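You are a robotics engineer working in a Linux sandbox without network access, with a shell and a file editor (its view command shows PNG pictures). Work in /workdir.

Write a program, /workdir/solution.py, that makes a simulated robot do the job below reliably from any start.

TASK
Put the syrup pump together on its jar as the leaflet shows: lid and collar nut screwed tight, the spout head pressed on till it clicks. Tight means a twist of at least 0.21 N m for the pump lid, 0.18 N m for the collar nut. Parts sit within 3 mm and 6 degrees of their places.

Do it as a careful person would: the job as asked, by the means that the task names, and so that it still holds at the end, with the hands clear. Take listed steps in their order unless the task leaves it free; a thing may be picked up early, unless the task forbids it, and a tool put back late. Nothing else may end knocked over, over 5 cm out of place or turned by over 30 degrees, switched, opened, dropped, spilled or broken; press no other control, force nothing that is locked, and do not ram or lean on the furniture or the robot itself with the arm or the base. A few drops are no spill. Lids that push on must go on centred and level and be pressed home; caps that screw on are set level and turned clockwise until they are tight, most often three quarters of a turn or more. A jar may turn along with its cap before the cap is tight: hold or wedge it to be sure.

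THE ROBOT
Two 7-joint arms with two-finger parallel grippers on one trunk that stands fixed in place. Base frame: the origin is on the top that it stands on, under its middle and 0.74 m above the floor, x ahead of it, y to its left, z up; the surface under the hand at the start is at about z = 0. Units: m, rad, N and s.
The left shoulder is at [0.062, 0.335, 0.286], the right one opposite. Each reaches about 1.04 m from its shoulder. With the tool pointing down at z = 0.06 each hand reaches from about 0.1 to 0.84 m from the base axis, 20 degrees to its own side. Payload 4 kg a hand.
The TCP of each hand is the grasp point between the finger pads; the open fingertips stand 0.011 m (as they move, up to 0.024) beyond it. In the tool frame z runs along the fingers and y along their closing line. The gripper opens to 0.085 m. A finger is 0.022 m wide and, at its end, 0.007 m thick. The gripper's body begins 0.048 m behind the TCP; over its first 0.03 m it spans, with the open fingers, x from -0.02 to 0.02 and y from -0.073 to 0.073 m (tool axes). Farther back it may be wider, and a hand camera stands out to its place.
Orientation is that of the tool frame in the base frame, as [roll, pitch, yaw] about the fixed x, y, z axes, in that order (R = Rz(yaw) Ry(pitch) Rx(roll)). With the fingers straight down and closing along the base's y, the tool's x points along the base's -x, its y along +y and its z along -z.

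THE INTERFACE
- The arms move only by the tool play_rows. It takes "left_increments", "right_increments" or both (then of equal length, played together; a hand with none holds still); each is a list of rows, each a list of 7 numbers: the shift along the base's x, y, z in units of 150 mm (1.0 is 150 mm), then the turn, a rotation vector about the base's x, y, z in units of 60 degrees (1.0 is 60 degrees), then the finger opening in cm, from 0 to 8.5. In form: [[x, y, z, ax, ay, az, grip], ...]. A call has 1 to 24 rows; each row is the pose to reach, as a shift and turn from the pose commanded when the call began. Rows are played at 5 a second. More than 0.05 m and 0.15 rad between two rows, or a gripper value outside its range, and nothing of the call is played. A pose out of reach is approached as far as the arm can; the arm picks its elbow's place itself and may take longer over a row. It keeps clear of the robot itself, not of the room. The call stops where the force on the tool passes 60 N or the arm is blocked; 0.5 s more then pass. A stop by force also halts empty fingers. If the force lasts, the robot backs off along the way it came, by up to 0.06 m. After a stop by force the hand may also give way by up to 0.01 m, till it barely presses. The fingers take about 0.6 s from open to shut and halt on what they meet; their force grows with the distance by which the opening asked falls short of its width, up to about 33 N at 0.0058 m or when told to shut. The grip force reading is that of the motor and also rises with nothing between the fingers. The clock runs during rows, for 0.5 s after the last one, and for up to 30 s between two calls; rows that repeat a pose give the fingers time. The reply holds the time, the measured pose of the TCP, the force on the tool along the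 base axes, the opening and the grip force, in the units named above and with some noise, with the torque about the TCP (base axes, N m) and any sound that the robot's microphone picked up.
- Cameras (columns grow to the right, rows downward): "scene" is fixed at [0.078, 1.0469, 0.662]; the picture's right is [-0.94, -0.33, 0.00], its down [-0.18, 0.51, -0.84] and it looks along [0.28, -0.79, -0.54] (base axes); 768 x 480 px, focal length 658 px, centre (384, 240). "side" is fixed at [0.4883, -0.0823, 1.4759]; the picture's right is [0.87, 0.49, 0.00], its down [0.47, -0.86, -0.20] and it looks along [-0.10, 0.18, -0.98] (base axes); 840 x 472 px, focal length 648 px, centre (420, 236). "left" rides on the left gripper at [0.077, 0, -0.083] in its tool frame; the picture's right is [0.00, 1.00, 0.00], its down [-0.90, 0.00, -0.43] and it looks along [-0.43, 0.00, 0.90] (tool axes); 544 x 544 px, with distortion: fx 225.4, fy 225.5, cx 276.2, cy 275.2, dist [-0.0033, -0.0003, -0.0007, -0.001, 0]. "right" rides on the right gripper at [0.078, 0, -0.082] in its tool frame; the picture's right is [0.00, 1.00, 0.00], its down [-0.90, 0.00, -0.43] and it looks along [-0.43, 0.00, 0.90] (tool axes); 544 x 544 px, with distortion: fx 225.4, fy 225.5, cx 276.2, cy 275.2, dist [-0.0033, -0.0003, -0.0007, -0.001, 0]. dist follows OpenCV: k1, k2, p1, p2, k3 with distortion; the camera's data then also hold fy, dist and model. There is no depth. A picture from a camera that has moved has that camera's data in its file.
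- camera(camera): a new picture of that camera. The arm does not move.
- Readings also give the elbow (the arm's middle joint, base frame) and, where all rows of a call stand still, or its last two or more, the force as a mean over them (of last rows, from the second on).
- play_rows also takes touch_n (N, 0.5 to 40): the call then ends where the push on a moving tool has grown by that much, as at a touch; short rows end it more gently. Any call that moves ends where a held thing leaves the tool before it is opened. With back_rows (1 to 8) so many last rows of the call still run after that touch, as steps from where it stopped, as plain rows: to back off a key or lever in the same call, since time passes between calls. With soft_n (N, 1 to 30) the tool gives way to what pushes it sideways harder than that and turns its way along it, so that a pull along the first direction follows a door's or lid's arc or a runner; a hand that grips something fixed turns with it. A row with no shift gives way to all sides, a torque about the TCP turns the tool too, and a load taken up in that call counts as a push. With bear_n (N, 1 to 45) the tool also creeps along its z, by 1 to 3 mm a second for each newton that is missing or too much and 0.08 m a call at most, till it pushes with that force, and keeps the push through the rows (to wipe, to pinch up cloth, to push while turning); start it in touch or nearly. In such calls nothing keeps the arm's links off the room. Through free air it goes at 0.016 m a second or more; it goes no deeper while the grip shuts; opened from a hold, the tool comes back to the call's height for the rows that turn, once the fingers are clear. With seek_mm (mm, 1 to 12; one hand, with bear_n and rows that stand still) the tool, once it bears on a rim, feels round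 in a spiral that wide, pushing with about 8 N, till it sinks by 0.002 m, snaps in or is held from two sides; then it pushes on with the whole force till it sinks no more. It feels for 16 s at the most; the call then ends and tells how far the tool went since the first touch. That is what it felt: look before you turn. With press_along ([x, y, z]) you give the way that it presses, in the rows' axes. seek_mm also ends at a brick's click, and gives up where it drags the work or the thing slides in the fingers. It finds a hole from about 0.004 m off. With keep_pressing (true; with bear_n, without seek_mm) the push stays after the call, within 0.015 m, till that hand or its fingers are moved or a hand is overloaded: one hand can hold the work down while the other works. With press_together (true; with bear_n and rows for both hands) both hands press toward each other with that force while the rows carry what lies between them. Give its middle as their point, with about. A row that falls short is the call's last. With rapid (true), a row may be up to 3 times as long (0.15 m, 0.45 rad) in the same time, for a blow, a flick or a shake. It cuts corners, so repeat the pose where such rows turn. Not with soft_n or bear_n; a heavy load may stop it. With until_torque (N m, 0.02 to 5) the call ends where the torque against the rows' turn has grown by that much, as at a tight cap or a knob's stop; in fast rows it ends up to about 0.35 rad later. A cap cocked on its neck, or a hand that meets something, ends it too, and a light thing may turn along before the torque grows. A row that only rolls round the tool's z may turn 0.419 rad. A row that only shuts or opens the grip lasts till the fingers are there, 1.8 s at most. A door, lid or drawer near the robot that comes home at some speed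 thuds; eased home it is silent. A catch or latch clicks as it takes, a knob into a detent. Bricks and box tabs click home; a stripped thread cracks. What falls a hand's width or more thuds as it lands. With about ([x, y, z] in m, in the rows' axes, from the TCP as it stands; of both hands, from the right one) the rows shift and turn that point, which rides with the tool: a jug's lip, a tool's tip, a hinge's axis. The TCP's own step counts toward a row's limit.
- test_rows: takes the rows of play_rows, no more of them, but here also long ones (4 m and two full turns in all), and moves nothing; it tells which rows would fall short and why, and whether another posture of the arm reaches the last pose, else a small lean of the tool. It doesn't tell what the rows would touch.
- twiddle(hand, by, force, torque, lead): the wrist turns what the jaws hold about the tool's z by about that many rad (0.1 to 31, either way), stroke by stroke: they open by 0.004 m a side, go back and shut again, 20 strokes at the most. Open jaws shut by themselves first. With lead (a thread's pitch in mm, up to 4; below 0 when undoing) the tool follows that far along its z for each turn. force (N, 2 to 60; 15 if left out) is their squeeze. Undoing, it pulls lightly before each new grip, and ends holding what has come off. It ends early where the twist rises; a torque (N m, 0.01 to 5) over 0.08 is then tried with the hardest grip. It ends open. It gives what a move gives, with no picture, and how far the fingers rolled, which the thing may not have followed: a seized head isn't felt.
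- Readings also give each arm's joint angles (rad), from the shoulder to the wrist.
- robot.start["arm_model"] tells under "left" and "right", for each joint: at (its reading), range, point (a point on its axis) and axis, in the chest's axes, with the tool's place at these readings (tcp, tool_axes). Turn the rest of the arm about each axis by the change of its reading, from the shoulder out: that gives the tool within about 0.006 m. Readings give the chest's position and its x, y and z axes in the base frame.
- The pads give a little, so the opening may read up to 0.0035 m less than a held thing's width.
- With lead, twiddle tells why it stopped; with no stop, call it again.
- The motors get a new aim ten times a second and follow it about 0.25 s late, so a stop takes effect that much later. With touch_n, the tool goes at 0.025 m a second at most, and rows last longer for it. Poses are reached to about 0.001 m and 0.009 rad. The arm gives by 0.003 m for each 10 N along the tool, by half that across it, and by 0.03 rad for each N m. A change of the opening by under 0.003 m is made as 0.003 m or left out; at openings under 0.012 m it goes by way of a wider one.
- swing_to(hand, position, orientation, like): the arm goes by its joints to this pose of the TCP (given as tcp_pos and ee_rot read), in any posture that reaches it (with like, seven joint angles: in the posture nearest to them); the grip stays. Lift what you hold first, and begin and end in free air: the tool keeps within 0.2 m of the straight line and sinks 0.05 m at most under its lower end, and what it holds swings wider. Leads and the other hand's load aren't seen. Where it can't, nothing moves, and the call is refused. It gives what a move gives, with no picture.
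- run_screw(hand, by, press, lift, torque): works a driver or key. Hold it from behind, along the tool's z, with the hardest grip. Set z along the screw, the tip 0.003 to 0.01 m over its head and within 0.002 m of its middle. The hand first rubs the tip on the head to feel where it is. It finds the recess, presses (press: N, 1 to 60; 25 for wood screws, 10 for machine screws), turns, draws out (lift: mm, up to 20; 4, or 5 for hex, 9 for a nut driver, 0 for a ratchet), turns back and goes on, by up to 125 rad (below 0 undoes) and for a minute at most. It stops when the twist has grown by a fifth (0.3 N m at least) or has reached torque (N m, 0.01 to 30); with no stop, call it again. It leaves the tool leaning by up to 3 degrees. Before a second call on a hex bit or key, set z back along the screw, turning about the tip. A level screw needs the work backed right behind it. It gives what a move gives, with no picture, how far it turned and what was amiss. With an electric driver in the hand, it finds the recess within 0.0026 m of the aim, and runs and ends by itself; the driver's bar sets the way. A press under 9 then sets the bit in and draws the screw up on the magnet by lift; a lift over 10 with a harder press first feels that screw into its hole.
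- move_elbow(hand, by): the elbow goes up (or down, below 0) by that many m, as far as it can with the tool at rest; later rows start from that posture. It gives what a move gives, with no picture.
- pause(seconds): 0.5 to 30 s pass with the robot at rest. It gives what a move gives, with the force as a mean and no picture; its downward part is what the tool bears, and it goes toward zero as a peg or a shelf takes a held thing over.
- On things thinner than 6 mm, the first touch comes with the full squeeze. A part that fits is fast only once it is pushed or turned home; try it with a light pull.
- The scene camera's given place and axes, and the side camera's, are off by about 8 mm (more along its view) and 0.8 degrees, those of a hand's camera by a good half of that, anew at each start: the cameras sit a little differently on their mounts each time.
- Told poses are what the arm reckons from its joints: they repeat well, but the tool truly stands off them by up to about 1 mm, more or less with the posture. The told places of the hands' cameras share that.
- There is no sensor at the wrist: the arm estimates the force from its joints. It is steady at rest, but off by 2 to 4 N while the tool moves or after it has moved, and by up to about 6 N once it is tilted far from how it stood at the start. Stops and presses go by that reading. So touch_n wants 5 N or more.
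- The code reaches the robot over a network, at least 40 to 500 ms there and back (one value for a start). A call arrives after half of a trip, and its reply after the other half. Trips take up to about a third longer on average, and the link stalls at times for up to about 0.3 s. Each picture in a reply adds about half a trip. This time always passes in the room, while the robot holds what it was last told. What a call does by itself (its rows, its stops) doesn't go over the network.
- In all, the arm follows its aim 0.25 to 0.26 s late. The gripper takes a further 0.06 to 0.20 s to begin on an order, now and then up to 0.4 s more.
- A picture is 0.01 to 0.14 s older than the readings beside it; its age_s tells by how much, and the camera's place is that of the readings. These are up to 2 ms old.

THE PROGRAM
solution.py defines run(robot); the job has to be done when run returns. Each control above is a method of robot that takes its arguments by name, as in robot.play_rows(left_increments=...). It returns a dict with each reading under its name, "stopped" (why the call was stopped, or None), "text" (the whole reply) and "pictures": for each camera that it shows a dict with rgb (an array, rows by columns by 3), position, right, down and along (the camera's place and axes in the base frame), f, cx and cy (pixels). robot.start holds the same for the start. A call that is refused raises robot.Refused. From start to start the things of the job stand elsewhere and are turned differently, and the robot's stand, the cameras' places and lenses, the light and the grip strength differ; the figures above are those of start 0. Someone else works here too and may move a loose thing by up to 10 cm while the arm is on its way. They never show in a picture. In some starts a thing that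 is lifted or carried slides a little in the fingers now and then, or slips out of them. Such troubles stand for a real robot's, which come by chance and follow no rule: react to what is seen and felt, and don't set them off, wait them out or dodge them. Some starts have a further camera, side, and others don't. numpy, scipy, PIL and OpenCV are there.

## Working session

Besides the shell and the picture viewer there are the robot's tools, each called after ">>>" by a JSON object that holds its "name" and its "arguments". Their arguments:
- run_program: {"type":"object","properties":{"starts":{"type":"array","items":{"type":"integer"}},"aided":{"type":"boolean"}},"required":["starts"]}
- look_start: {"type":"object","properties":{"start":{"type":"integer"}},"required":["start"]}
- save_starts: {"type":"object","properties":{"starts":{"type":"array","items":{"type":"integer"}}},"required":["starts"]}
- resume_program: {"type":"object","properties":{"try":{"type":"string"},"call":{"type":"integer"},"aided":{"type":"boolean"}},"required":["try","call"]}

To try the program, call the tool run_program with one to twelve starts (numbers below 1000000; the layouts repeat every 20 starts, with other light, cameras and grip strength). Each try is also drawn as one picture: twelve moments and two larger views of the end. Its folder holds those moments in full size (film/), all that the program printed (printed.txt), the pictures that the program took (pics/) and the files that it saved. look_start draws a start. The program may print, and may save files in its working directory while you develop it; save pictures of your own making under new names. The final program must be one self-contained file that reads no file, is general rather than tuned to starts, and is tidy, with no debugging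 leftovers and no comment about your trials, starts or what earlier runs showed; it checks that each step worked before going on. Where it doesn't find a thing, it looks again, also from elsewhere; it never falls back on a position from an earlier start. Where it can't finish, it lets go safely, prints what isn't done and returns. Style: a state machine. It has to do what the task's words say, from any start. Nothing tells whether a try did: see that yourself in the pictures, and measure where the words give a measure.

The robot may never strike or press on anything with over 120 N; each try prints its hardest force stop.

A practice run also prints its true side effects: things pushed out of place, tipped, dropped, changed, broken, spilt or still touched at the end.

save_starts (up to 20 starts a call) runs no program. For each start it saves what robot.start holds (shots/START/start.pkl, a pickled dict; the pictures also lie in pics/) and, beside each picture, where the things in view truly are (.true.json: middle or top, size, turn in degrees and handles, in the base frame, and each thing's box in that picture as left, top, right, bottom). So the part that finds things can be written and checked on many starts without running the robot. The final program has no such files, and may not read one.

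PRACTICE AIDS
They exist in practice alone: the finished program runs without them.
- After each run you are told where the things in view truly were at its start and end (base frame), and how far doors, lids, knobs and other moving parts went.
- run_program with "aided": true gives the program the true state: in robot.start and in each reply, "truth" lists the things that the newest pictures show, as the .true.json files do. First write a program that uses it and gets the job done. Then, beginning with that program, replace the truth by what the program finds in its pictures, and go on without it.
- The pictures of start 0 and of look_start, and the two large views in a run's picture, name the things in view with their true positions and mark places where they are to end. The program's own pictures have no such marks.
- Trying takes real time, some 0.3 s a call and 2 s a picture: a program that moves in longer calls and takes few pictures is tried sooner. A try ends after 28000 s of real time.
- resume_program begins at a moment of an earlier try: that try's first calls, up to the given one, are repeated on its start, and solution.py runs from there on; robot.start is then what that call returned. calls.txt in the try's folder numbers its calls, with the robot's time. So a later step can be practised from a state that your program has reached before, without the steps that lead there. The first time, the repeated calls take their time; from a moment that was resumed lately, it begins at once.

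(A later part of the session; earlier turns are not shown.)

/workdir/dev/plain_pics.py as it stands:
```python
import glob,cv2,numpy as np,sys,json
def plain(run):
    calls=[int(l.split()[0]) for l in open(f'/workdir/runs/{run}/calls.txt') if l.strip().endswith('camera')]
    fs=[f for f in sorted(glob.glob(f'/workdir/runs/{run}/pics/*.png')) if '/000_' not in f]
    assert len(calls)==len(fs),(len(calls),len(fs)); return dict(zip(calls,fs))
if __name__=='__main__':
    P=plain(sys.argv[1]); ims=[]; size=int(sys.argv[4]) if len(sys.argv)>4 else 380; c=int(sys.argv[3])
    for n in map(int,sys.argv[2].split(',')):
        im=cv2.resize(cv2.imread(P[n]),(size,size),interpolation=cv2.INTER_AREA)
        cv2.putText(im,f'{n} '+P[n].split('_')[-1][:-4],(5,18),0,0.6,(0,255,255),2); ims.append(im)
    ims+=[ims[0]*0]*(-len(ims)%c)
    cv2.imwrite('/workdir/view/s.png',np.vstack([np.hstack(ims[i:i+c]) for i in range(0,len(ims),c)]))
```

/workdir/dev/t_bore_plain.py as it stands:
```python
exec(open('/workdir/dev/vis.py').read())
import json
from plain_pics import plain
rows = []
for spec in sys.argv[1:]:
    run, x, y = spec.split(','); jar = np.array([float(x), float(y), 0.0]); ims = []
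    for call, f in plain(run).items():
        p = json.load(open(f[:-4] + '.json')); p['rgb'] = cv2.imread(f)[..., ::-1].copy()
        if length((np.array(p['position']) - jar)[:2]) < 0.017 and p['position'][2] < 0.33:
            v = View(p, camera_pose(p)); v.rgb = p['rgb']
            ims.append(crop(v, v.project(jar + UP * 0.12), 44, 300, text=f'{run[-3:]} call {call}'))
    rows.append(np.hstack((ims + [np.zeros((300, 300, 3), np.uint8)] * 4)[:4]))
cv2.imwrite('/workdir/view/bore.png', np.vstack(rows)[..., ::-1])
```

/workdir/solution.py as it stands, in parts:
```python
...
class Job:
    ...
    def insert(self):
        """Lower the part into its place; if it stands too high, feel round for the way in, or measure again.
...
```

View /workdir/view/bore.png

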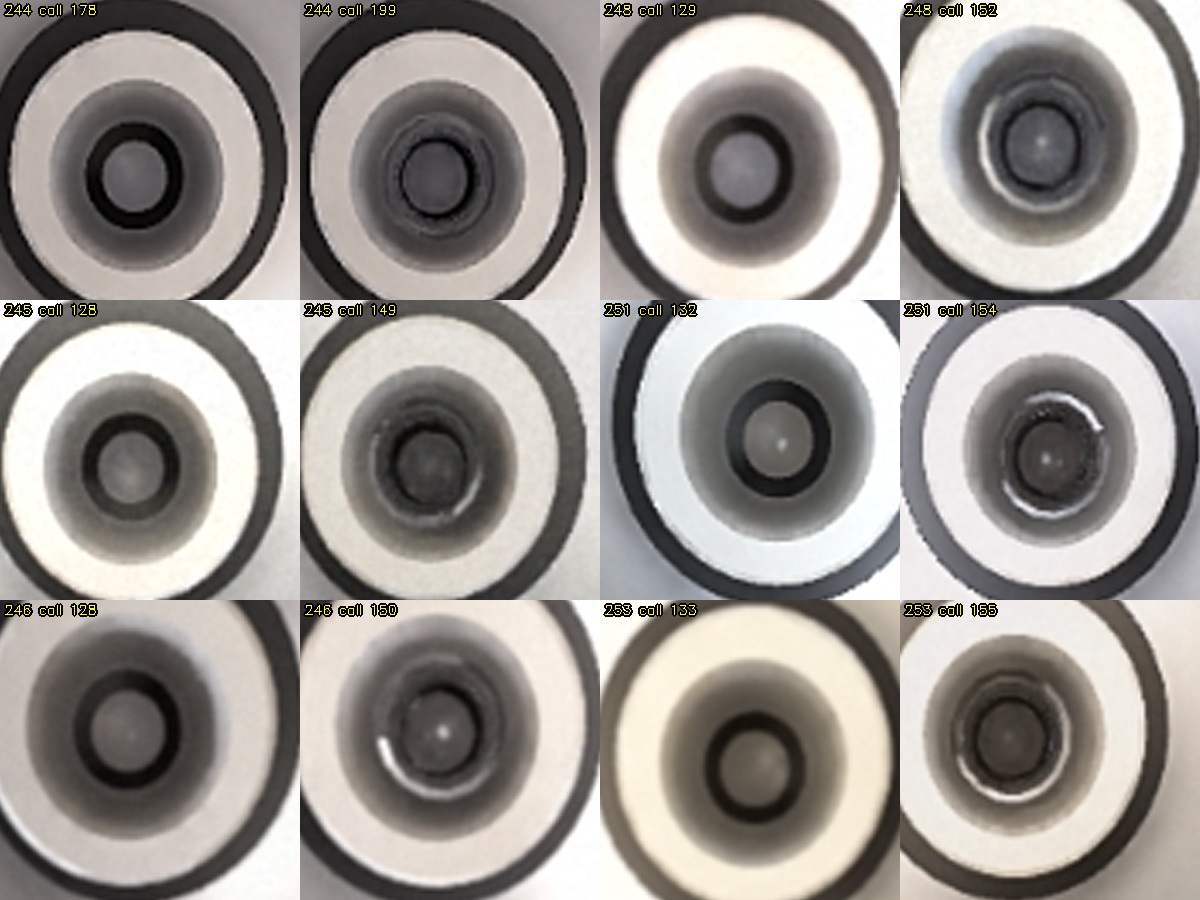

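View /workdir/runs/051_start254/film.png

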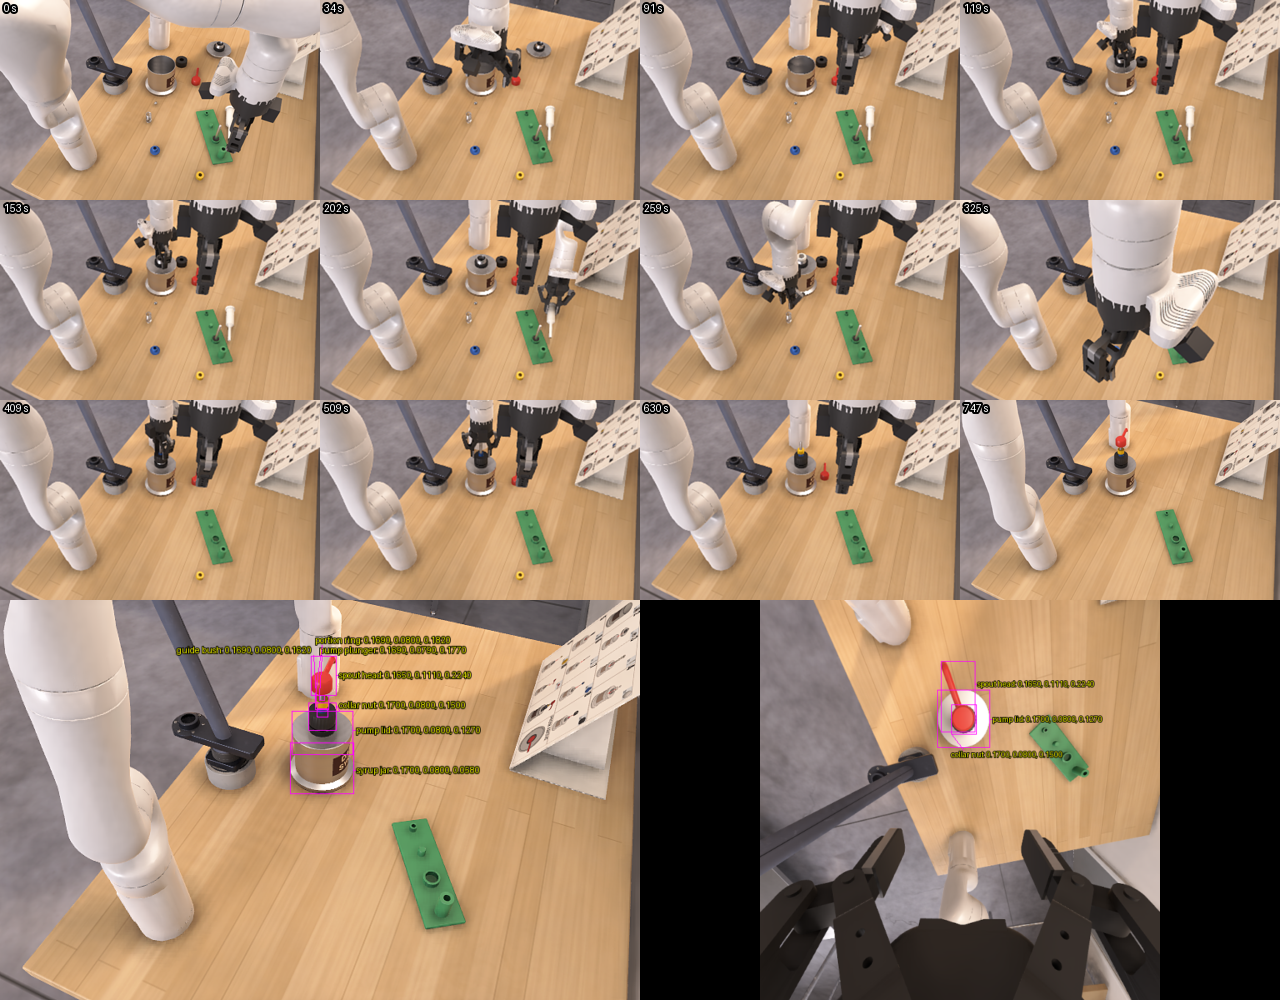

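>>> {"name": "run_program", "arguments": {"starts": [256,257,258,259,260,261,262,263,264,265,266,267]}}

```text
start 256: the program ran to its end; ended at 795 s after 395 calls; force stops 0; side effects: none; picture: runs/052_start256/film.png
truly, at the start (base frame, m): syrup jar middle [0.371, 0.016, 0.058], turned -86.0 degrees; pump barrel middle [0.473, -0.094, 0.014], turned -161.0 degrees; valve ball middle [0.368, -0.153, 0.007], turned 32.0 degrees; pump spring middle [0.203, -0.202, 0.023], turned 77.0 degrees; pump plunger middle [0.419, -0.251, 0.054], turned -86.0 degrees; guide bush middle [0.176, 0.05, 0.013], turned 151.0 degrees; portion ring middle [0.503, -0.01, 0.008], turned -14.0 degrees; pump lid middle [0.335, 0.231, 0.022], turned 112.0 degrees; collar nut middle [0.227, -0.083, 0.014], turned 43.0 degrees; spout head middle [0.195, 0.419, 0.013], turned 76.0 degrees; drain rack middle [0.417, -0.226, 0.027], turned -86.0 degrees; leaflet middle [0.64, 0.304, 0.133], turned -86.0 degrees
truly, at the end (base frame, m): syrup jar middle [0.372, 0.016, 0.058], turned -86.0 degrees; pump barrel middle [0.371, 0.016, 0.088], turned -165.0 degrees; pump spring middle [0.37, 0.016, 0.109], turned 35.0 degrees; pump plunger middle [0.37, 0.016, 0.177], turned -16.0 degrees; guide bush middle [0.371, 0.016, 0.162], turned -164.0 degrees; portion ring middle [0.371, 0.016, 0.182], turned -12.0 degrees; pump lid middle [0.372, 0.016, 0.127], turned -49.0 degrees; collar nut middle [0.372, 0.016, 0.15], turned 65.0 degrees; spout head middle [0.372, -0.016, 0.223], turned -86.0 degrees
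approach: the pump lid is not where it was
check: the syrup jar is not where it was
the pump is put together

start 257: the program ran to its end; ended at 652 s after 338 calls; force stops 0; side effects: none; picture: runs/052_start257/film.png
truly, at the start (base frame, m): syrup jar middle [0.471, 0.139, 0.058], turned 170.0 degrees; pump barrel middle [0.327, 0.178, 0.014], turned -39.0 degrees; valve ball middle [0.473, -0.045, 0.007], turned 117.0 degrees; pump spring middle [0.153, -0.007, 0.023], turned -78.0 degrees; pump plunger middle [0.366, -0.094, 0.054], turned -92.0 degrees; guide bush middle [0.169, -0.082, 0.013], turned -132.0 degrees; portion ring middle [0.226, -0.177, 0.008], turned -40.0 degrees; pump lid middle [0.397, 0.359, 0.022], turned -95.0 degrees; collar nut middle [0.278, 0.318, 0.014], turned 55.0 degrees; spout head middle [0.091, 0.442, 0.013], turned 165.0 degrees; drain rack middle [0.367, -0.069, 0.027], turned -92.0 degrees; leaflet middle [0.615, 0.512, 0.133], turned -92.0 degrees
truly, at the end (base frame, m): syrup jar middle [0.47, 0.141, 0.058], turned 170.0 degrees; pump barrel middle [0.469, 0.141, 0.088], turned -38.0 degrees; pump spring middle [0.469, 0.142, 0.109], turned -22.0 degrees; pump plunger middle [0.47, 0.142, 0.177], turned -24.0 degrees; guide bush middle [0.469, 0.141, 0.162], turned -73.0 degrees; portion ring middle [0.47, 0.142, 0.182], turned 48.0 degrees; pump lid middle [0.47, 0.141, 0.127], turned 74.0 degrees; collar nut middle [0.47, 0.141, 0.15], turned 73.0 degrees; spout head middle [0.438, 0.147, 0.223], turned 171.0 degrees
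the pump is put together

start 258: the program ran to its end; ended at 639 s after 347 calls; force stops 0; side effects: none; picture: runs/052_start258/film.png
truly, at the start (base frame, m): syrup jar middle [0.372, 0.254, 0.058], turned -96.0 degrees; pump barrel middle [0.3, 0.072, 0.014], turned 151.0 degrees; valve ball middle [0.207, 0.108, 0.007], turned -166.0 degrees; pump spring middle [0.47, -0.113, 0.023], turned 27.0 degrees; pump plunger middle [0.276, -0.156, 0.054], turned -97.0 degrees; guide bush middle [0.414, -0.015, 0.013], turned 87.0 degrees; portion ring middle [0.217, 0.076, 0.008], turned -14.0 degrees; pump lid middle [0.367, 0.44, 0.022], turned 94.0 degrees; collar nut middle [0.176, 0.009, 0.014], turned -116.0 degrees; spout head middle [0.19, 0.355, 0.013], turned 30.0 degrees; leaflet middle [0.609, 0.334, 0.133], turned -103.0 degrees; drain rack middle [0.279, -0.131, 0.027], turned -97.0 degrees
truly, at the end (base frame, m): syrup jar middle [0.372, 0.254, 0.058], turned -96.0 degrees; pump barrel middle [0.372, 0.255, 0.088], turned 164.0 degrees; valve ball middle [0.372, 0.255, 0.091], turned -58.0 degrees; pump spring middle [0.373, 0.255, 0.109], turned 112.0 degrees; pump plunger middle [0.373, 0.255, 0.177], turned 7.0 degrees; guide bush middle [0.373, 0.254, 0.162], turned 155.0 degrees; portion ring middle [0.373, 0.254, 0.182], turned -12.0 degrees; pump lid middle [0.372, 0.254, 0.127], turned -72.0 degrees; collar nut middle [0.372, 0.254, 0.15], turned -137.0 degrees; spout head middle [0.369, 0.223, 0.224], turned -96.0 degrees
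the pump is put together

start 259: the program ran to its end; ended at 690 s after 339 calls; force stops 0; side effects: none; picture: runs/052_start259/film.png
truly, at the start (base frame, m): syrup jar middle [0.291, 0.055, 0.058], turned 89.0 degrees; pump barrel middle [0.388, -0.062, 0.016], turned 171.0 degrees; valve ball middle [0.381, 0.043, 0.007], turned -34.0 degrees; pump spring middle [0.187, -0.032, 0.023], turned -119.0 degrees; pump plunger middle [0.35, -0.24, 0.054], turned -90.0 degrees; guide bush middle [0.135, -0.164, 0.013], turned 151.0 degrees; portion ring middle [0.547, -0.103, 0.008], turned -63.0 degrees; pump lid middle [0.293, 0.239, 0.022], turned 72.0 degrees; collar nut middle [0.133, 0.062, 0.014], turned 140.0 degrees; spout head middle [0.028, 0.222, 0.013], turned -149.0 degrees; drain rack middle [0.35, -0.215, 0.027], turned -90.0 degrees; leaflet middle [0.576, 0.237, 0.133], turned -80.0 degrees
truly, at the end (base frame, m): syrup jar middle [0.291, 0.055, 0.058], turned 89.0 degrees; pump barrel middle [0.29, 0.056, 0.088], turned 111.0 degrees; pump spring middle [0.29, 0.056, 0.109], turned -118.0 degrees; pump plunger middle [0.29, 0.056, 0.177], turned -90.0 degrees; guide bush middle [0.291, 0.056, 0.162], turned 91.0 degrees; portion ring middle [0.291, 0.056, 0.182], turned -93.0 degrees; pump lid middle [0.291, 0.055, 0.127], turned -107.0 degrees; collar nut middle [0.291, 0.055, 0.15], turned 170.0 degrees; spout head middle [0.291, 0.088, 0.224], turned 89.0 degrees
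the pump is put together

start 260: the program ran to its end; ended at 711 s after 365 calls; force stops 0; side effects: none; picture: runs/052_start260/film.png
truly, at the start (base frame, m): syrup jar middle [0.421, 0.135, 0.058], turned -1.0 degrees; pump barrel middle [0.252, -0.164, 0.022], turned 13.0 degrees; valve ball middle [0.213, 0.24, 0.007], turned -9.0 degrees; pump spring middle [0.541, -0.06, 0.023], turned -37.0 degrees; pump plunger middle [0.301, -0.089, 0.054], turned -106.0 degrees; guide bush middle [0.357, 0.237, 0.013], turned 88.0 degrees; portion ring middle [0.303, 0.306, 0.008], turned -176.0 degrees; pump lid middle [0.447, 0.49, 0.022], turned -153.0 degrees; collar nut middle [0.232, 0.319, 0.014], turned -176.0 degrees; spout head middle [0.176, 0.153, 0.013], turned -60.0 degrees; leaflet middle [0.645, 0.49, 0.133], turned -91.0 degrees; drain rack middle [0.308, -0.065, 0.027], turned -106.0 degrees
truly, at the end (base frame, m): syrup jar middle [0.421, 0.135, 0.058], turned -1.0 degrees; pump barrel middle [0.421, 0.135, 0.088], turned -133.0 degrees; valve ball middle [0.421, 0.135, 0.091], turned 141.0 degrees; pump spring middle [0.422, 0.136, 0.109], turned 17.0 degrees; pump plunger middle [0.422, 0.136, 0.177], turned -150.0 degrees; guide bush middle [0.422, 0.135, 0.162], turned 103.0 degrees; portion ring middle [0.422, 0.135, 0.182], turned -146.0 degrees; pump lid middle [0.421, 0.135, 0.127], turned -50.0 degrees; collar nut middle [0.421, 0.135, 0.15], turned -153.0 degrees; spout head middle [0.454, 0.135, 0.224], turned -1.0 degrees
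approach: the pump lid is not where it was
the pump is put together

start 261: the program ran to its end; ended at 639 s after 338 calls; force stops 0; side effects: none; picture: runs/052_start261/film.png
truly, at the start (base frame, m): syrup jar middle [0.413, 0.131, 0.058], turned -116.0 degrees; pump barrel middle [0.251, -0.233, 0.016], turned 153.0 degrees; valve ball middle [0.172, 0.053, 0.007], turned 145.0 degrees; pump spring middle [0.269, 0.054, 0.023], turned -42.0 degrees; pump plunger middle [0.255, -0.145, 0.054], turned 155.0 degrees; guide bush middle [0.116, -0.2, 0.013], turned -56.0 degrees; portion ring middle [0.296, 0.003, 0.008], turned -2.0 degrees; pump lid middle [0.619, 0.045, 0.022], turned -53.0 degrees; collar nut middle [0.681, -0.132, 0.014], turned 79.0 degrees; spout head middle [0.799, 0.02, 0.013], turned 101.0 degrees; drain rack middle [0.277, -0.156, 0.027], turned 155.0 degrees; leaflet middle [0.665, -0.336, 0.133], turned 172.0 degrees
truly, at the end (base frame, m): syrup jar middle [0.414, 0.131, 0.058], turned -116.0 degrees; pump barrel middle [0.413, 0.13, 0.088], turned -175.0 degrees; valve ball middle [0.413, 0.13, 0.092], turned -179.0 degrees; pump spring middle [0.413, 0.13, 0.109], turned -49.0 degrees; pump plunger middle [0.413, 0.13, 0.177], turned 89.0 degrees; guide bush middle [0.413, 0.131, 0.162], turned -177.0 degrees; portion ring middle [0.413, 0.13, 0.182], turned -1.0 degrees; pump lid middle [0.414, 0.131, 0.127], turned 104.0 degrees; collar nut middle [0.414, 0.131, 0.15], turned 135.0 degrees; spout head middle [0.398, 0.101, 0.224], turned -117.0 degrees
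the pump is put together

start 262: the program ran to its end; ended at 669 s after 337 calls; force stops 0; side effects: none; picture: runs/052_start262/film.png
truly, at the start (base frame, m): syrup jar middle [0.484, 0.009, 0.058], turned -173.0 degrees; pump barrel middle [0.374, -0.157, 0.014], turned 127.0 degrees; valve ball middle [0.589, -0.192, 0.007], turned -43.0 degrees; pump spring middle [0.42, -0.2, 0.023], turned 19.0 degrees; pump plunger middle [0.216, -0.148, 0.054], turned -172.0 degrees; guide bush middle [0.081, 0.048, 0.013], turned 157.0 degrees; portion ring middle [0.308, -0.01, 0.008], turned 70.0 degrees; pump lid middle [0.725, -0.113, 0.022], turned -83.0 degrees; collar nut middle [0.593, 0.133, 0.014], turned -168.0 degrees; spout head middle [0.756, 0.004, 0.013], turned 1.0 degrees; drain rack middle [0.241, -0.144, 0.027], turned -172.0 degrees
truly, at the end (base frame, m): syrup jar middle [0.484, 0.009, 0.058], turned -173.0 degrees; pump barrel middle [0.483, 0.009, 0.088], turned 132.0 degrees; pump spring middle [0.484, 0.01, 0.109], turned 72.0 degrees; pump plunger middle [0.483, 0.009, 0.177], turned -120.0 degrees; guide bush middle [0.483, 0.008, 0.162], turned -171.0 degrees; portion ring middle [0.483, 0.008, 0.182], turned 100.0 degrees; pump lid middle [0.484, 0.009, 0.127], turned 139.0 degrees; collar nut middle [0.484, 0.009, 0.15], turned 159.0 degrees; spout head middle [0.451, 0.005, 0.223], turned -173.0 degrees
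the pump is put together

start 263: the program ran to its end; ended at 771 s after 392 calls; force stops 0; side effects: none; picture: runs/052_start263/film.png
truly, at the start (base frame, m): syrup jar middle [0.49, -0.107, 0.058], turned 8.0 degrees; pump barrel middle [0.174, -0.17, 0.014], turned -80.0 degrees; pump spring middle [0.48, 0.006, 0.023], turned -69.0 degrees; pump plunger middle [0.171, -0.016, 0.054], turned 160.0 degrees; guide bush middle [0.472, 0.126, 0.013], turned 81.0 degrees; portion ring middle [0.33, 0.127, 0.008], turned 128.0 degrees; pump lid middle [0.7, -0.103, 0.022], turned 31.0 degrees; collar nut middle [0.589, 0.195, 0.014], turned 30.0 degrees; spout head middle [0.83, -0.029, 0.013], turned -75.0 degrees; leaflet middle [0.796, -0.325, 0.133], turned 177.0 degrees
truly, at the end (base frame, m): syrup jar middle [0.49, -0.107, 0.058], turned 8.0 degrees; pump barrel middle [0.49, -0.106, 0.088], turned -4.0 degrees; pump spring middle [0.49, -0.106, 0.109], turned -93.0 degrees; pump plunger middle [0.49, -0.106, 0.177], turned 75.0 degrees; guide bush middle [0.49, -0.106, 0.162], turned 35.0 degrees; portion ring middle [0.49, -0.107, 0.182], turned 158.0 degrees; pump lid middle [0.49, -0.107, 0.127], turned -170.0 degrees; collar nut middle [0.49, -0.107, 0.15], turned -31.0 degrees; spout head middle [0.521, -0.102, 0.224], turned 8.0 degrees; drain rack middle [0.195, -0.024, 0.027], turned 160.0 degrees
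approach: the pump lid is not where it was
the pump is put together

start 264: the program ran to its end; ended at 909 s after 463 calls; force stops 0; side effects: none; picture: runs/052_start264/film.png
truly, at the start (base frame, m): syrup jar middle [0.174, -0.012, 0.058], turned 79.0 degrees; pump barrel middle [0.293, -0.306, 0.014], turned -89.0 degrees; valve ball middle [0.215, -0.289, 0.007], turned 8.0 degrees; pump spring middle [0.252, -0.205, 0.023], turned -67.0 degrees; pump plunger middle [0.349, -0.206, 0.054], turned -93.0 degrees; guide bush middle [0.523, -0.121, 0.013], turned 121.0 degrees; portion ring middle [0.17, -0.172, 0.008], turned -82.0 degrees; pump lid middle [0.162, 0.194, 0.022], turned 85.0 degrees; collar nut middle [0.236, 0.384, 0.014], turned -131.0 degrees; spout head middle [0.413, 0.063, 0.013], turned -138.0 degrees; drain rack middle [0.351, -0.181, 0.027], turned -93.0 degrees; leaflet middle [0.462, 0.402, 0.133], turned -79.0 degrees
truly, at the end (base frame, m): syrup jar middle [0.173, -0.012, 0.058], turned 79.0 degrees; pump barrel middle [0.173, -0.012, 0.088], turned -61.0 degrees; valve ball middle [0.173, -0.012, 0.092], turned 131.0 degrees; pump spring middle [0.172, -0.011, 0.109], turned -73.0 degrees; pump plunger middle [0.173, -0.012, 0.177], turned -91.0 degrees; guide bush middle [0.172, -0.012, 0.162], turned -149.0 degrees; portion ring middle [0.173, -0.012, 0.182], turned -117.0 degrees; pump lid middle [0.173, -0.012, 0.127], turned -55.0 degrees; collar nut middle [0.173, -0.012, 0.15], turned -119.0 degrees; spout head middle [0.179, 0.019, 0.224], turned 79.0 degrees; leaflet middle [0.462, 0.402, 0.133], turned -79.0 degrees
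set_down: a move ended early: stopped in row 6 (right hand): the held thing left the tool; the commanded pose is now the measured one
check: the syrup jar is not where it was
align: a move ended early: stopped in row 5 (left hand): the held thing left the tool; the commanded pose is now the measured one
the pump is put together

start 265: the program ran to its end; ended at 621 s after 325 calls; force stops 0; side effects: none; picture: runs/052_start265/film.png
truly, at the start (base frame, m): syrup jar middle [0.195, 0.096, 0.058], turned -156.0 degrees; pump barrel middle [0.511, -0.142, 0.014], turned 105.0 degrees; valve ball middle [0.289, 0.229, 0.007], turned -61.0 degrees; pump spring middle [0.407, 0.169, 0.023], turned -105.0 degrees; pump plunger middle [0.449, -0.008, 0.054], turned -93.0 degrees; guide bush middle [0.277, -0.033, 0.013], turned -28.0 degrees; portion ring middle [0.28, -0.107, 0.008], turned -22.0 degrees; pump lid middle [0.302, 0.368, 0.022], turned 88.0 degrees; collar nut middle [0.219, 0.25, 0.014], turned -27.0 degrees; spout head middle [0.131, 0.532, 0.013], turned 34.0 degrees; leaflet middle [0.565, 0.4, 0.133], turned -92.0 degrees; drain rack middle [0.45, 0.016, 0.027], turned -93.0 degrees
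truly, at the end (base frame, m): syrup jar middle [0.195, 0.096, 0.058], turned -156.0 degrees; pump barrel middle [0.195, 0.096, 0.088], turned 138.0 degrees; valve ball middle [0.195, 0.096, 0.091], turned -61.0 degrees; pump spring middle [0.196, 0.096, 0.109], turned -124.0 degrees; pump plunger middle [0.196, 0.096, 0.177], turned -75.0 degrees; guide bush middle [0.196, 0.095, 0.162], turned -59.0 degrees; portion ring middle [0.196, 0.095, 0.182], turned -52.0 degrees; pump lid middle [0.195, 0.096, 0.127], turned -129.0 degrees; collar nut middle [0.195, 0.096, 0.15], turned -18.0 degrees; spout head middle [0.166, 0.083, 0.223], turned -157.0 degrees
the pump is put together

start 266: the program ran to its end; ended at 608 s after 326 calls; force stops 0; side effects: none; picture: runs/052_start266/film.png
truly, at the start (base frame, m): syrup jar middle [0.373, 0.082, 0.058], turned -80.0 degrees; pump barrel middle [0.434, -0.133, 0.016], turned -27.0 degrees; valve ball middle [0.431, -0.383, 0.007], turned 87.0 degrees; pump spring middle [0.489, -0.291, 0.023], turned 59.0 degrees; pump plunger middle [0.371, -0.211, 0.054], turned -91.0 degrees; guide bush middle [0.218, -0.306, 0.013], turned -83.0 degrees; portion ring middle [0.442, -0.273, 0.008], turned -125.0 degrees; pump lid middle [0.374, 0.303, 0.022], turned -87.0 degrees; collar nut middle [0.192, 0.177, 0.014], turned 124.0 degrees; spout head middle [0.194, 0.043, 0.013], turned -132.0 degrees; leaflet middle [0.629, 0.252, 0.133], turned -94.0 degrees; drain rack middle [0.372, -0.186, 0.027], turned -91.0 degrees
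truly, at the end (base frame, m): syrup jar middle [0.374, 0.081, 0.058], turned -80.0 degrees; pump barrel middle [0.374, 0.081, 0.088], turned 74.0 degrees; valve ball middle [0.374, 0.081, 0.091], turned 5.0 degrees; pump spring middle [0.374, 0.082, 0.109], turned 77.0 degrees; pump plunger middle [0.374, 0.081, 0.177], turned -75.0 degrees; guide bush middle [0.374, 0.081, 0.162], turned -113.0 degrees; portion ring middle [0.374, 0.081, 0.182], turned -129.0 degrees; pump lid middle [0.374, 0.081, 0.127], turned 96.0 degrees; collar nut middle [0.374, 0.081, 0.15], turned 167.0 degrees; spout head middle [0.379, 0.049, 0.224], turned -81.0 degrees
the pump is put together

start 267: the program ran to its end; ended at 718 s after 359 calls; force stops 0; side effects: none; picture: runs/052_start267/film.png
truly, at the start (base frame, m): syrup jar middle [0.257, 0.205, 0.058], turned -45.0 degrees; pump barrel middle [0.329, -0.202, 0.014], turned 163.0 degrees; valve ball middle [0.228, -0.136, 0.007], turned 91.0 degrees; pump spring middle [0.403, 0.017, 0.023], turned 124.0 degrees; pump plunger middle [0.424, -0.162, 0.054], turned -107.0 degrees; guide bush middle [0.318, -0.147, 0.013], turned -120.0 degrees; portion ring middle [0.174, 0.062, 0.008], turned -142.0 degrees; pump lid middle [0.266, 0.427, 0.022], turned 49.0 degrees; collar nut middle [0.562, 0.111, 0.014], turned 9.0 degrees; spout head middle [0.428, 0.178, 0.013], turned -110.0 degrees; drain rack middle [0.432, -0.138, 0.027], turned -107.0 degrees; leaflet middle [0.638, 0.409, 0.133], turned -90.0 degrees
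truly, at the end (base frame, m): syrup jar middle [0.256, 0.205, 0.058], turned -45.0 degrees; pump barrel middle [0.256, 0.205, 0.088], turned 117.0 degrees; valve ball middle [0.256, 0.205, 0.091], turned 17.0 degrees; pump spring middle [0.256, 0.204, 0.109], turned 110.0 degrees; pump plunger middle [0.256, 0.204, 0.177], turned -136.0 degrees; guide bush middle [0.257, 0.204, 0.162], turned -135.0 degrees; portion ring middle [0.257, 0.204, 0.182], turned -85.0 degrees; pump lid middle [0.256, 0.205, 0.127], turned -173.0 degrees; collar nut middle [0.256, 0.205, 0.15], turned -43.0 degrees; spout head middle [0.279, 0.182, 0.224], turned -45.0 degrees
approach: the portion ring is not where it was
the pump is put together
```

```bash
cd /workdir && export OMP_NUM_THREADS=1 && python3 dev/t_bore_plain.py 052_start256,0.372,0.016 052_start257,0.470,0.141 052_start259,0.291,0.055 052_start262,0.484,0.009 052_start263,0.49,-0.107 052_start263,0.49,-0.107 && python3 -c "
import cv2,numpy as np
i=cv2.imread('view/bore.png'); i=np.hstack([i[:900,:600],i[900:,:600]]); cv2.imwrite('view/bore.png',cv2.resize(i,None,fx=0.7,fy=0.7,interpolation=cv2.INTER_AREA))"; for r in 256 264; do echo "== $r"; awk '{t=$2; printf "%s%s(%.0f) ", ($4=="camera"?"C":""), $1, t}' runs/052_start$r/calls.txt | grep -o "C[0-9]*([0-9]*)" | tr '\n' ' '; echo; done
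```

```text
== 256
C5(8) C8(13) C11(17) C14(21) C17(35) C20(39) C23(43) C26(48) C30(86) C35(98) C38(102) C41(106) C44(111) C48(121) C52(130) C55(134) C58(139) C62(174) C65(178) C72(187) C75(191) C82(199) C85(203) C88(206) C114(267) C118(279) C121(282) C128(293) C131(296) C141(315) C145(324) C149(334) C152(338) C155(342) C159(351) C163(360) C166(364) C169(369) C173(404) C177(414) C180(416) C187(425) C195(433) C198(439) C201(442) C208(452) C216(462) C219(469) C222(472) C229(482) C236(490) C240(501) C243(504) C251(515) C258(526) C262(537) C265(540) C272(550) C279(561) C283(572) C286(574) C327(677) C332(691) C335(694) C342(703) C349(712) C352(717) C356(726) C359(730) C362(734) C366(749) C369(753) C378(770) C388(784) C391(788) C394(791) 
== 264
C3(5) C6(11) C9(16) C14(28) C17(42) C20(46) C23(50) C26(55) C30(94) C33(97) C40(107) C43(110) C50(118) C54(126) C57(128) C90(197) C93(206) C96(210) C108(228) C112(238) C115(242) C118(246) C122(255) C126(264) C129(268) C132(273) C136(299) C139(302) C146(312) C149(316) C159(334) C163(344) C167(353) C170(358) C173(362) C177(371) C181(380) C184(384) C187(388) C191(420) C195(430) C198(432) C205(441) C213(452) C216(460) C219(464) C226(473) C234(485) C237(494) C240(497) C247(508) C254(516) C257(524) C260(527) C267(537) C274(548) C279(563) C282(565) C289(577) C296(588) C300(597) C303(600) C348(710) C351(716) C354(719) C361(728) C368(737) C372(742) C375(746) C379(754) C383(760) C386(763) C399(786) C403(791) C406(795) C409(800) C413(809) C417(819) C420(823) C423(827) C427(851) C430(854) C434(862) C438(872) C441(876) C449(890) C459(903) C462(906) 
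```

View /workdir/view/bore.png

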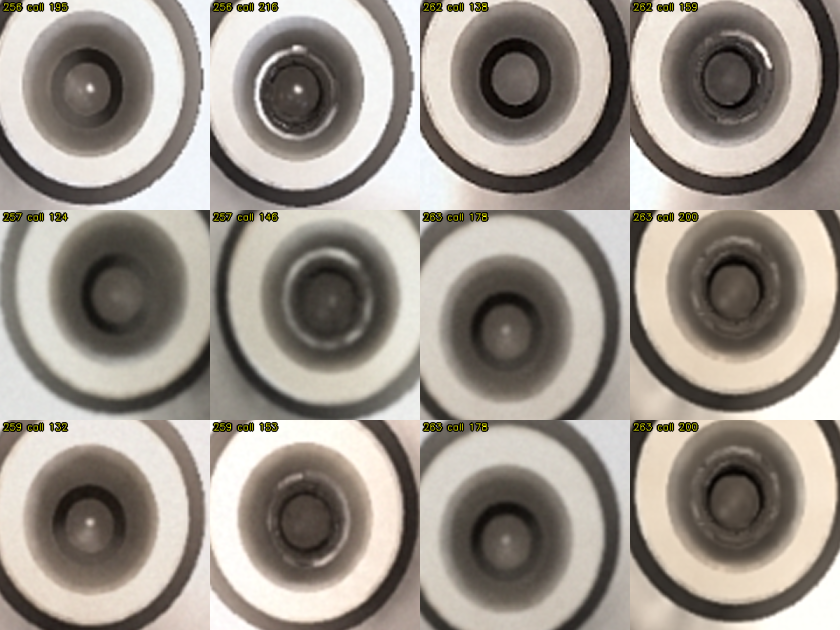

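```bash
cd /workdir && md5sum solution.py && cat src/*.py | md5sum && wc -l solution.py && ls && ls dev && ls -d runs/* tries/* 2>/dev/null | tail -8; sed -n 1,60p dev/plain_pics.py
```

```text
b884004fbc3cf6ab89c7270ddaf99bfb  solution.py
b884004fbc3cf6ab89c7270ddaf99bfb  -
2315 solution.py
__pycache__
build.py
dev
pics
runs
shots
solution.py
src
src_015
src_016
src_017
src_018
src_025
src_027
src_030
src_031
src_033
src_035
src_036
src_037
start0
view
askew.py
bore_data.py
bore_try.py
cand.pkl
cand0.pkl
cand1.pkl
cand2.pkl
common.py
drop.py
ed.py
exp1.py
exp2.py
exp3.py
geo.py
geofit.py
grip.pkl
gripfit.py
held.pkl
held0.pkl
held1.pkl
joint.py
joint2.pkl
kin0.py
label_try.py
lib0.py
lid_try.py
log.sh
mock.py
mount.pkl
mount0.npy
mount1.npy
old_parts.py
plain.py
plain_pics.py
presets.py
rank0.pkl
rank1.pkl
replay.py
resume.py
resume_data.py
show.py
t_131.py
t_150.py
t_150b.py
t_150c.py
t_151.py
t_152.py
t_196.py
t_196b.py
t_196c.py
t_209.py
t_224.py
t_231.py
t_231b.py
t_322.py
t_att.py
t_bore_plain.py
t_cand.py
t_cand2.py
t_cand3.py
t_carry.py
t_close.py
t_confirm.py
t_dazzle.py
t_expo.py
t_expo2.py
t_false.py
t_first.py
t_flip.py
t_glare.py
t_hand.py
t_held.py
t_held2.py
t_ik.py
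t_ik2.py
t_ik3.py
t_label.py
t_label2.py
t_label3.py
t_label4.py
t_label5.py
t_label6.py
t_lay.py
t_leaf.py
t_lid.py
t_lidlean.py
t_miss.py
t_miss2.py
t_miss3.py
t_mock.py
t_mount.py
t_mover.py
t_near.py
t_onpump.py
t_onpump2.py
t_over.py
t_rank.py
t_rank2.py
t_rank3.py
t_sights.py
t_slide.py
t_slips.py
t_sp2.py
t_spout.py
t_spout2.py
t_sum.py
t_surv_clear.py
t_survey.py
t_survey2.py
t_there.py
t_tight.py
t_tip.py
t_why.py
t_yaw.py
vis.py
wrap.py
runs/052_start260
runs/052_start261
runs/052_start262
runs/052_start263
runs/052_start264
runs/052_start265
runs/052_start266
runs/052_start267
import glob,cv2,numpy as np,sys,json
def plain(run):
    calls=[int(l.split()[0]) for l in open(f'/workdir/runs/{run}/calls.txt') if l.strip().endswith('camera')]
    fs=[f for f in sorted(glob.glob(f'/workdir/runs/{run}/pics/*.png')) if '/000_' not in f]
    assert len(calls)==len(fs),(len(calls),len(fs)); return dict(zip(calls,fs))
if __name__=='__main__':
    P=plain(sys.argv[1]); ims=[]; size=int(sys.argv[4]) if len(sys.argv)>4 else 380; c=int(sys.argv[3])
    for n in map(int,sys.argv[2].split(',')):
        im=cv2.resize(cv2.imread(P[n]),(size,size),interpolation=cv2.INTER_AREA)
        cv2.putText(im,f'{n} '+P[n].split('_')[-1][:-4],(5,18),0,0.6,(0,255,255),2); ims.append(im)
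    ims+=[ims[0]*0]*(-len(ims)%c)
    cv2.imwrite('/workdir/view/s.png',np.vstack([np.hstack(ims[i:i+c]) for i in range(0,len(ims),c)]))
```

```bash
cd /workdir && grep -n "is not where it was" -B25 -A25 solution.py | sed -n 1,140p; grep -n "def is_there" -A45 solution.py
```

```text
1913-        self.label_read = True
1914-        return self.choose
1915-
1916-    def sight_label(self, bearing, sightings):
1917-        """Add a view of the jar's wall from about that bearing; gives the way that the label faces, or None."""
1918-        choices = [(bearing + aside, distance, height) for aside in (0, 0.3, -0.3)
1919-                   for distance, height in ((0.17, 0.245), (0.12, 0.25), (0.23, 0.28))]
1920-        poses = np.array([pointing_down(self.world.poses[JAR][:3, 3] + heading(angle) * distance + UP * height,
1921-                                        angle + np.pi) for angle, distance, height in choices])
1922-        costs = [abs(angle - bearing) + 5 * height for angle, _, height in choices]
1923-        try:
1924-            view = self.eyes.look(self.planner.visit(self.rig.arms, poses, costs))
1925-        except NoWay:
1926-            return None
1927-        self.confirm(JAR, [view])
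1928-        sightings.append((view, self.world.poses[JAR]))
1929-        return label_bearing(sightings)
1930-
1931-    def confirm(self, thing, views):
1932-        """Refit a thing that should be in view, and give how far that moved it."""
1933-        before = self.world.poses[thing]
1934-        pose = self.eyes.refind(thing, views)[1]
1935-        if not self.eyes.is_there(thing, pose, views):
1936-            if thing is not JAR:
1937-                self.eyes.misses.append((thing, before))
1938:            raise Setback(f"the {thing.name} is not where it was")
1939-        self.world.put(thing, pose)
1940-        return length(transform(pose, thing.corners) - transform(before, thing.corners)).max()
1941-
1942-    # ---- Taking a part
1943-
1944-    def choose(self):
1945-        """Decide what to take next, with which hand and by which hold."""
1946-        part = self.part
1947-        if len(self.done) == len(STEPS) or self.count("plans") > MAX_PLANS:
1948-            return self.finish
1949-        if JAR not in self.world.poses or part not in self.world.poses:
1950-            return self.search
1951-        if part is SPOUT and not self.label_read:
1952-            return self.read_label
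1953-        if part in self.world.stacked and (part in self.driven or part not in DRIVEN):
1954-            return self.check
1955-        plan = self.chooser.to_drive(part) if part in self.world.stacked else self.chooser.to_build(part)
1956-        if plan is None:
1957-            self.eyes.misses.append((part, self.world.poses[part]))
1958-            raise Setback(f"no hand can take the {part.name} as it lies")
1959-        self.plan = plan
1960-        return self.approach
1961-
1962-    @property
1963-    def grasp(self):
1504:    def is_there(self, thing, pose, views):
1505-        """Whether the thing shows at that pose in the latest view that has much of it in sight."""
1506-        model, screens = self.model(thing), self.world.others(thing)
1507-        counts = [len(view.edges(model.shapes, pose, screens)[0]) for view in views]
1508-        latest = [view for view, count in zip(views, counts) if count >= 0.4 * max(counts)][-1:]
1509-        if thing is JAR:
1510-            return fit(model.shapes, pose, latest, freedom(0.001 * np.eye(3)), None, screens, (3, 2))[1] > 0.28
1511-        match = fit(model.shapes, pose, latest, freedom(0.0003 * np.eye(3)), None, screens, (2,))[1]
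1512-        return match > (0.3 if thing is LID else 0.42) or likeness(model, pose, latest, screens)[0] > 0.8 * LIKELY
1513-
1514-    def lies_otherwise(self, part, views):
1515-        """Whether a close look shows a loose part in another attitude than was thought; if so, that is noted."""
1516-        pose = self.world.poses[part]
1517-        spot = np.r_[transform(pose, part.centre)[:2], max(0, part.lowest(pose))]
1518-        finds = [self.discount(part, find) for find in examine(part, spot, views, self.world.others(part))]
1519-        score, other = max(finds, key=score_of, default=(0, pose))
1520-        turned = length(gap(pose, other)[1]) if part is SPOUT else lean_of(inverse(pose) @ other)
1521-        alike = part is BALL or turned < 0.25 or part is SPRING and turned > np.pi - 0.25
1522-        if alike or score < max(LIKELY, self.discount(part, self.refind(part, views))[0] + 0.03):
1523-            return False
1524-        self.world.put(part, other)
1525-        return True
1526-
1527-    def find_on_pump(self, part, height, views):
1528-        """The score of a part on the pump and its pose in the jar's frame: at the expected height, or higher."""
1529-        jar, screens = self.world.poses[JAR], self.world.others(part)
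1530-
1531-        def tints(pose):
1532-            skin = transform(pose, part.skin)
1533-            shown = [look_up(view.tint(part.colour), view.project(skin[view.sees(skin, screens)])) for view in views]
1534-            return np.concatenate([[0], *shown])
1535-
1536-        spins = [jar @ shift(z=height) @ turn(z=spin * DEGREE) for spin in range(0, 360 if part is SPOUT else 1, 3)]
1537-        merits = ndimage.gaussian_filter1d([np.sum(tints(pose) - 0.5) for pose in spins], 1, mode="wrap")
1538-        guess = spins[np.argmax(merits)]
1539-        ways = freedom([*0.0007 * LEVEL, 0.002 * UP], [*0.03 * LEVEL, 0.06 * UP])
1540-        finds = []
1541-        for rise in (0, 0.004, 0.008, 0.013, 0.02, 0.03, 0.045, 0.06):
1542-            pose, match = fit(part.shapes, guess @ shift(z=rise), views, ways, None, screens, (4, 4, 3, 2, 2))
1543-            vivid = 0.7 * (tints(pose).mean() - 0.45) if part.colour in ("blue", "yellow", "red") else 0
1544-            finds.append((1.6 * match + vivid - 0.15 * (rise > 0), pose))
1545-        score, pose = max(finds, key=score_of)
1546-        return score, inverse(jar) @ (pose if part.spins else turned_as_seen(part, pose, views, screens))
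1547-
1548-    def discount(self, thing, find, unusual=0.0):
1549-        """A find counts for less each time that it was not borne out, and by unusual if the thing is overturned.
```

```bash
cd /workdir && export OMP_NUM_THREADS=1 && python3 - <<'E'
import sys; sys.path.insert(0,'dev')
from plain_pics import plain
import cv2,numpy as np
ims=[]
for run,cs in (('052_start256',[141,145,173]),('052_start264',[159,163,191])):
    P=plain(run)
    for n in cs:
        im=cv2.imread(P[n]); cv2.putText(im,f'{run[-3:]} {n} '+P[n].split('_')[-1][:-4],(5,18),0,0.6,(0,255,255),2); ims.append(im)
cv2.imwrite('view/s.png',np.vstack([np.hstack(ims[:3]),np.hstack(ims[3:])]))
E
cat runs/052_start256/printed.txt; echo; cat runs/052_start264/printed.txt; grep -n "def check" -A75 solution.py | sed -n 1,170p
```

```text
approach: the pump lid is not where it was
check: the syrup jar is not where it was
the pump is put together

set_down: a move ended early: stopped in row 6 (right hand): the held thing left the tool; the commanded pose is now the measured one
check: the syrup jar is not where it was
align: a move ended early: stopped in row 5 (left hand): the held thing left the tool; the commanded pose is now the measured one
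the pump is put together
2211:    def check(self):
2212-        """See that the part sits where it should; if it does not, it is to be driven home or put in anew.
2213-
2214-        The hand at work looks, unless its camera is dazzled or the last check was its own and failed.
2215-        If the pump does not look right as a whole, a part that was only set on it counts as loose again.
2216-        """
2217-        part, views, worker = self.part, [], self.plan and self.plan.arm
2218-        self.watcher = min(self.rig.arms, key=lambda arm: self.doubts[arm] + 8 * arm.glare - 0.5 * (arm is worker))
2219-        self.doubts[self.watcher] += 1
2220-        height = part.seat if part in self.driven else part.landing
2221-        self.world.stack(part, shift(z=height))
2222-        if part in IN_BORE:
2223-            return self.check_bore
2224-        for attempt in range(3):
2225-            at_hand = attempt == 0 and self.on_axis(self.watcher.pose, 0.09) and self.watcher is worker
2226-            views.append(self.eyes.look(worker) if at_hand else self.look_at_pump(2.1 * attempt))
2227-            if part is SPOUT and attempt == 0:
2228-                views.append(self.look_at_pump(0, down_the_axis=True))
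2229-            try:
2230-                self.confirm(JAR, views)
2231-            except Setback:
2232-                if part not in self.driven:
2233-                    del self.world.stacked[part]
2234-                raise
2235-            score, place = self.eyes.find_on_pump(part, height, views)
2236-            if score > LIKELY and part.sits_true(place, height):
2237-                return self.passed
2238-        print(f"check: the {part.name} is not in its place")
2239-        if self.count("failed checks") > MAX_FAILED_CHECKS:
2240-            return self.finish
2241-        if score > LIKELY and (part in self.driven or self.turned[part]):
2242-            self.driven.discard(part)
2243-            self.world.stack(part, pose_of(UP * place[2, 3], place[:3, :3] if part is SPOUT else np.eye(3)))
2244-            return self.choose
2245-        self.driven.discard(part)
2246-        self.world.take(part)
2247-        if score < LIKELY:
2248-            return self.survey
2249-        self.world.put(part, self.world.poses[JAR] @ place)
2250-        return self.choose
2251-
2252:    def check_bore(self):
2253-        """Look straight down the barrel to see that the ball, or the spring round it, lies on its floor."""
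2254-        part = self.part
2255-        for attempt in range(2):
2256-            view = self.look_at_pump(np.pi * attempt, down_the_axis=True)
2257-            self.confirm(JAR, [view])
2258-            if (bore_contrast(view, self.world.poses[JAR]) > BALL_CONTRAST) == (part is BALL):
2259-                return self.passed
2260-        print(f"check: the {part.name} is not in the barrel")
2261-        self.world.take(part)
2262-        return self.survey if self.count("failed checks") <= MAX_FAILED_CHECKS else self.finish
2263-
2264-    def passed(self):
2265-        """The part is done, unless it is still to be driven home."""
2266-        self.doubts.clear()
2267-        if self.part in self.driven or self.part not in DRIVEN:
2268-            self.done.append(self.part)
2269-        return self.choose
2270-
2271-    def look_at_pump(self, bearing, down_the_axis=False):
2272-        """A view from above the pump, with the hand or the camera over it; a bearing over 0 turns the hand."""
2273-        top = self.world.poses[JAR] @ shift(z=self.world.pump().height + 0.05)
2274-        aside = shift(*-self.eyes.mounts[self.watcher][:2, 3], 0.02) if down_the_axis else np.eye(4)
2275-        poses = np.array([top @ turn(z=spin) @ POINT_DOWN @ aside for spin in SPINS[::2]])
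2276-        costs = np.cos(SPINS[::2] - bearing) * (bearing > 0)
2277-        with suppress(NoWay):
2278-            return self.eyes.look(self.planner.visit([self.watcher], poses, costs))
2279-        return self.eyes.look(self.planner.visit([self.rig.other(self.watcher)], poses, costs))
2280-
2281-    # ---- When things go wrong
2282-
2283-    def recover(self):
2284-        """Set down what is still held, draw the hand back and take a fresh look."""
2285-        held = self.inside is not None and self.holding()
2286-        if held and self.count("set-downs") < 4:
2287-            plan = self.chooser.to_set_down(self.plan, self.inside)
2288-            if plan:
2289-                self.plan = plan
2290-                self.set_down()
2291-        fell_in = self.inside is not None and self.plan.part in IN_BORE and self.on_axis(self.plan.arm.pose, 0.04)
2292-        self.empty_hand()
2293-        return self.check if fell_in else self.survey
2294-
2295-    def empty_hand(self):
2296-        """Let go, but of a carried part only once it is as low as it will go."""
2297-        if self.inside is not None and self.holding():
2298-            self.lower(shift(z=-0.5) @ self.plan.arm.aim)
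2299-        if self.plan and self.plan.arm.order == 0:
2300-            self.let_go()
2301-
2302-    def finish(self):
2303-        """Take the hands clear and say what, if anything, is not done."""
2304-        for step in (self.empty_hand, *[partial(self.planner.park, arm) for arm in self.rig.arms]):
2305-            try:
2306-                step()
2307-            except TROUBLES as setback:
2308-                print(f"finish: {setback}")
2309-        missing = [part.name for part in STEPS if part not in self.done]
2310-        print("not done: " + ", ".join(missing) if missing else "the pump is put together")
2311-        return None
2312-
2313-
2314-def run(robot):
2315-    Job(robot).run()
```

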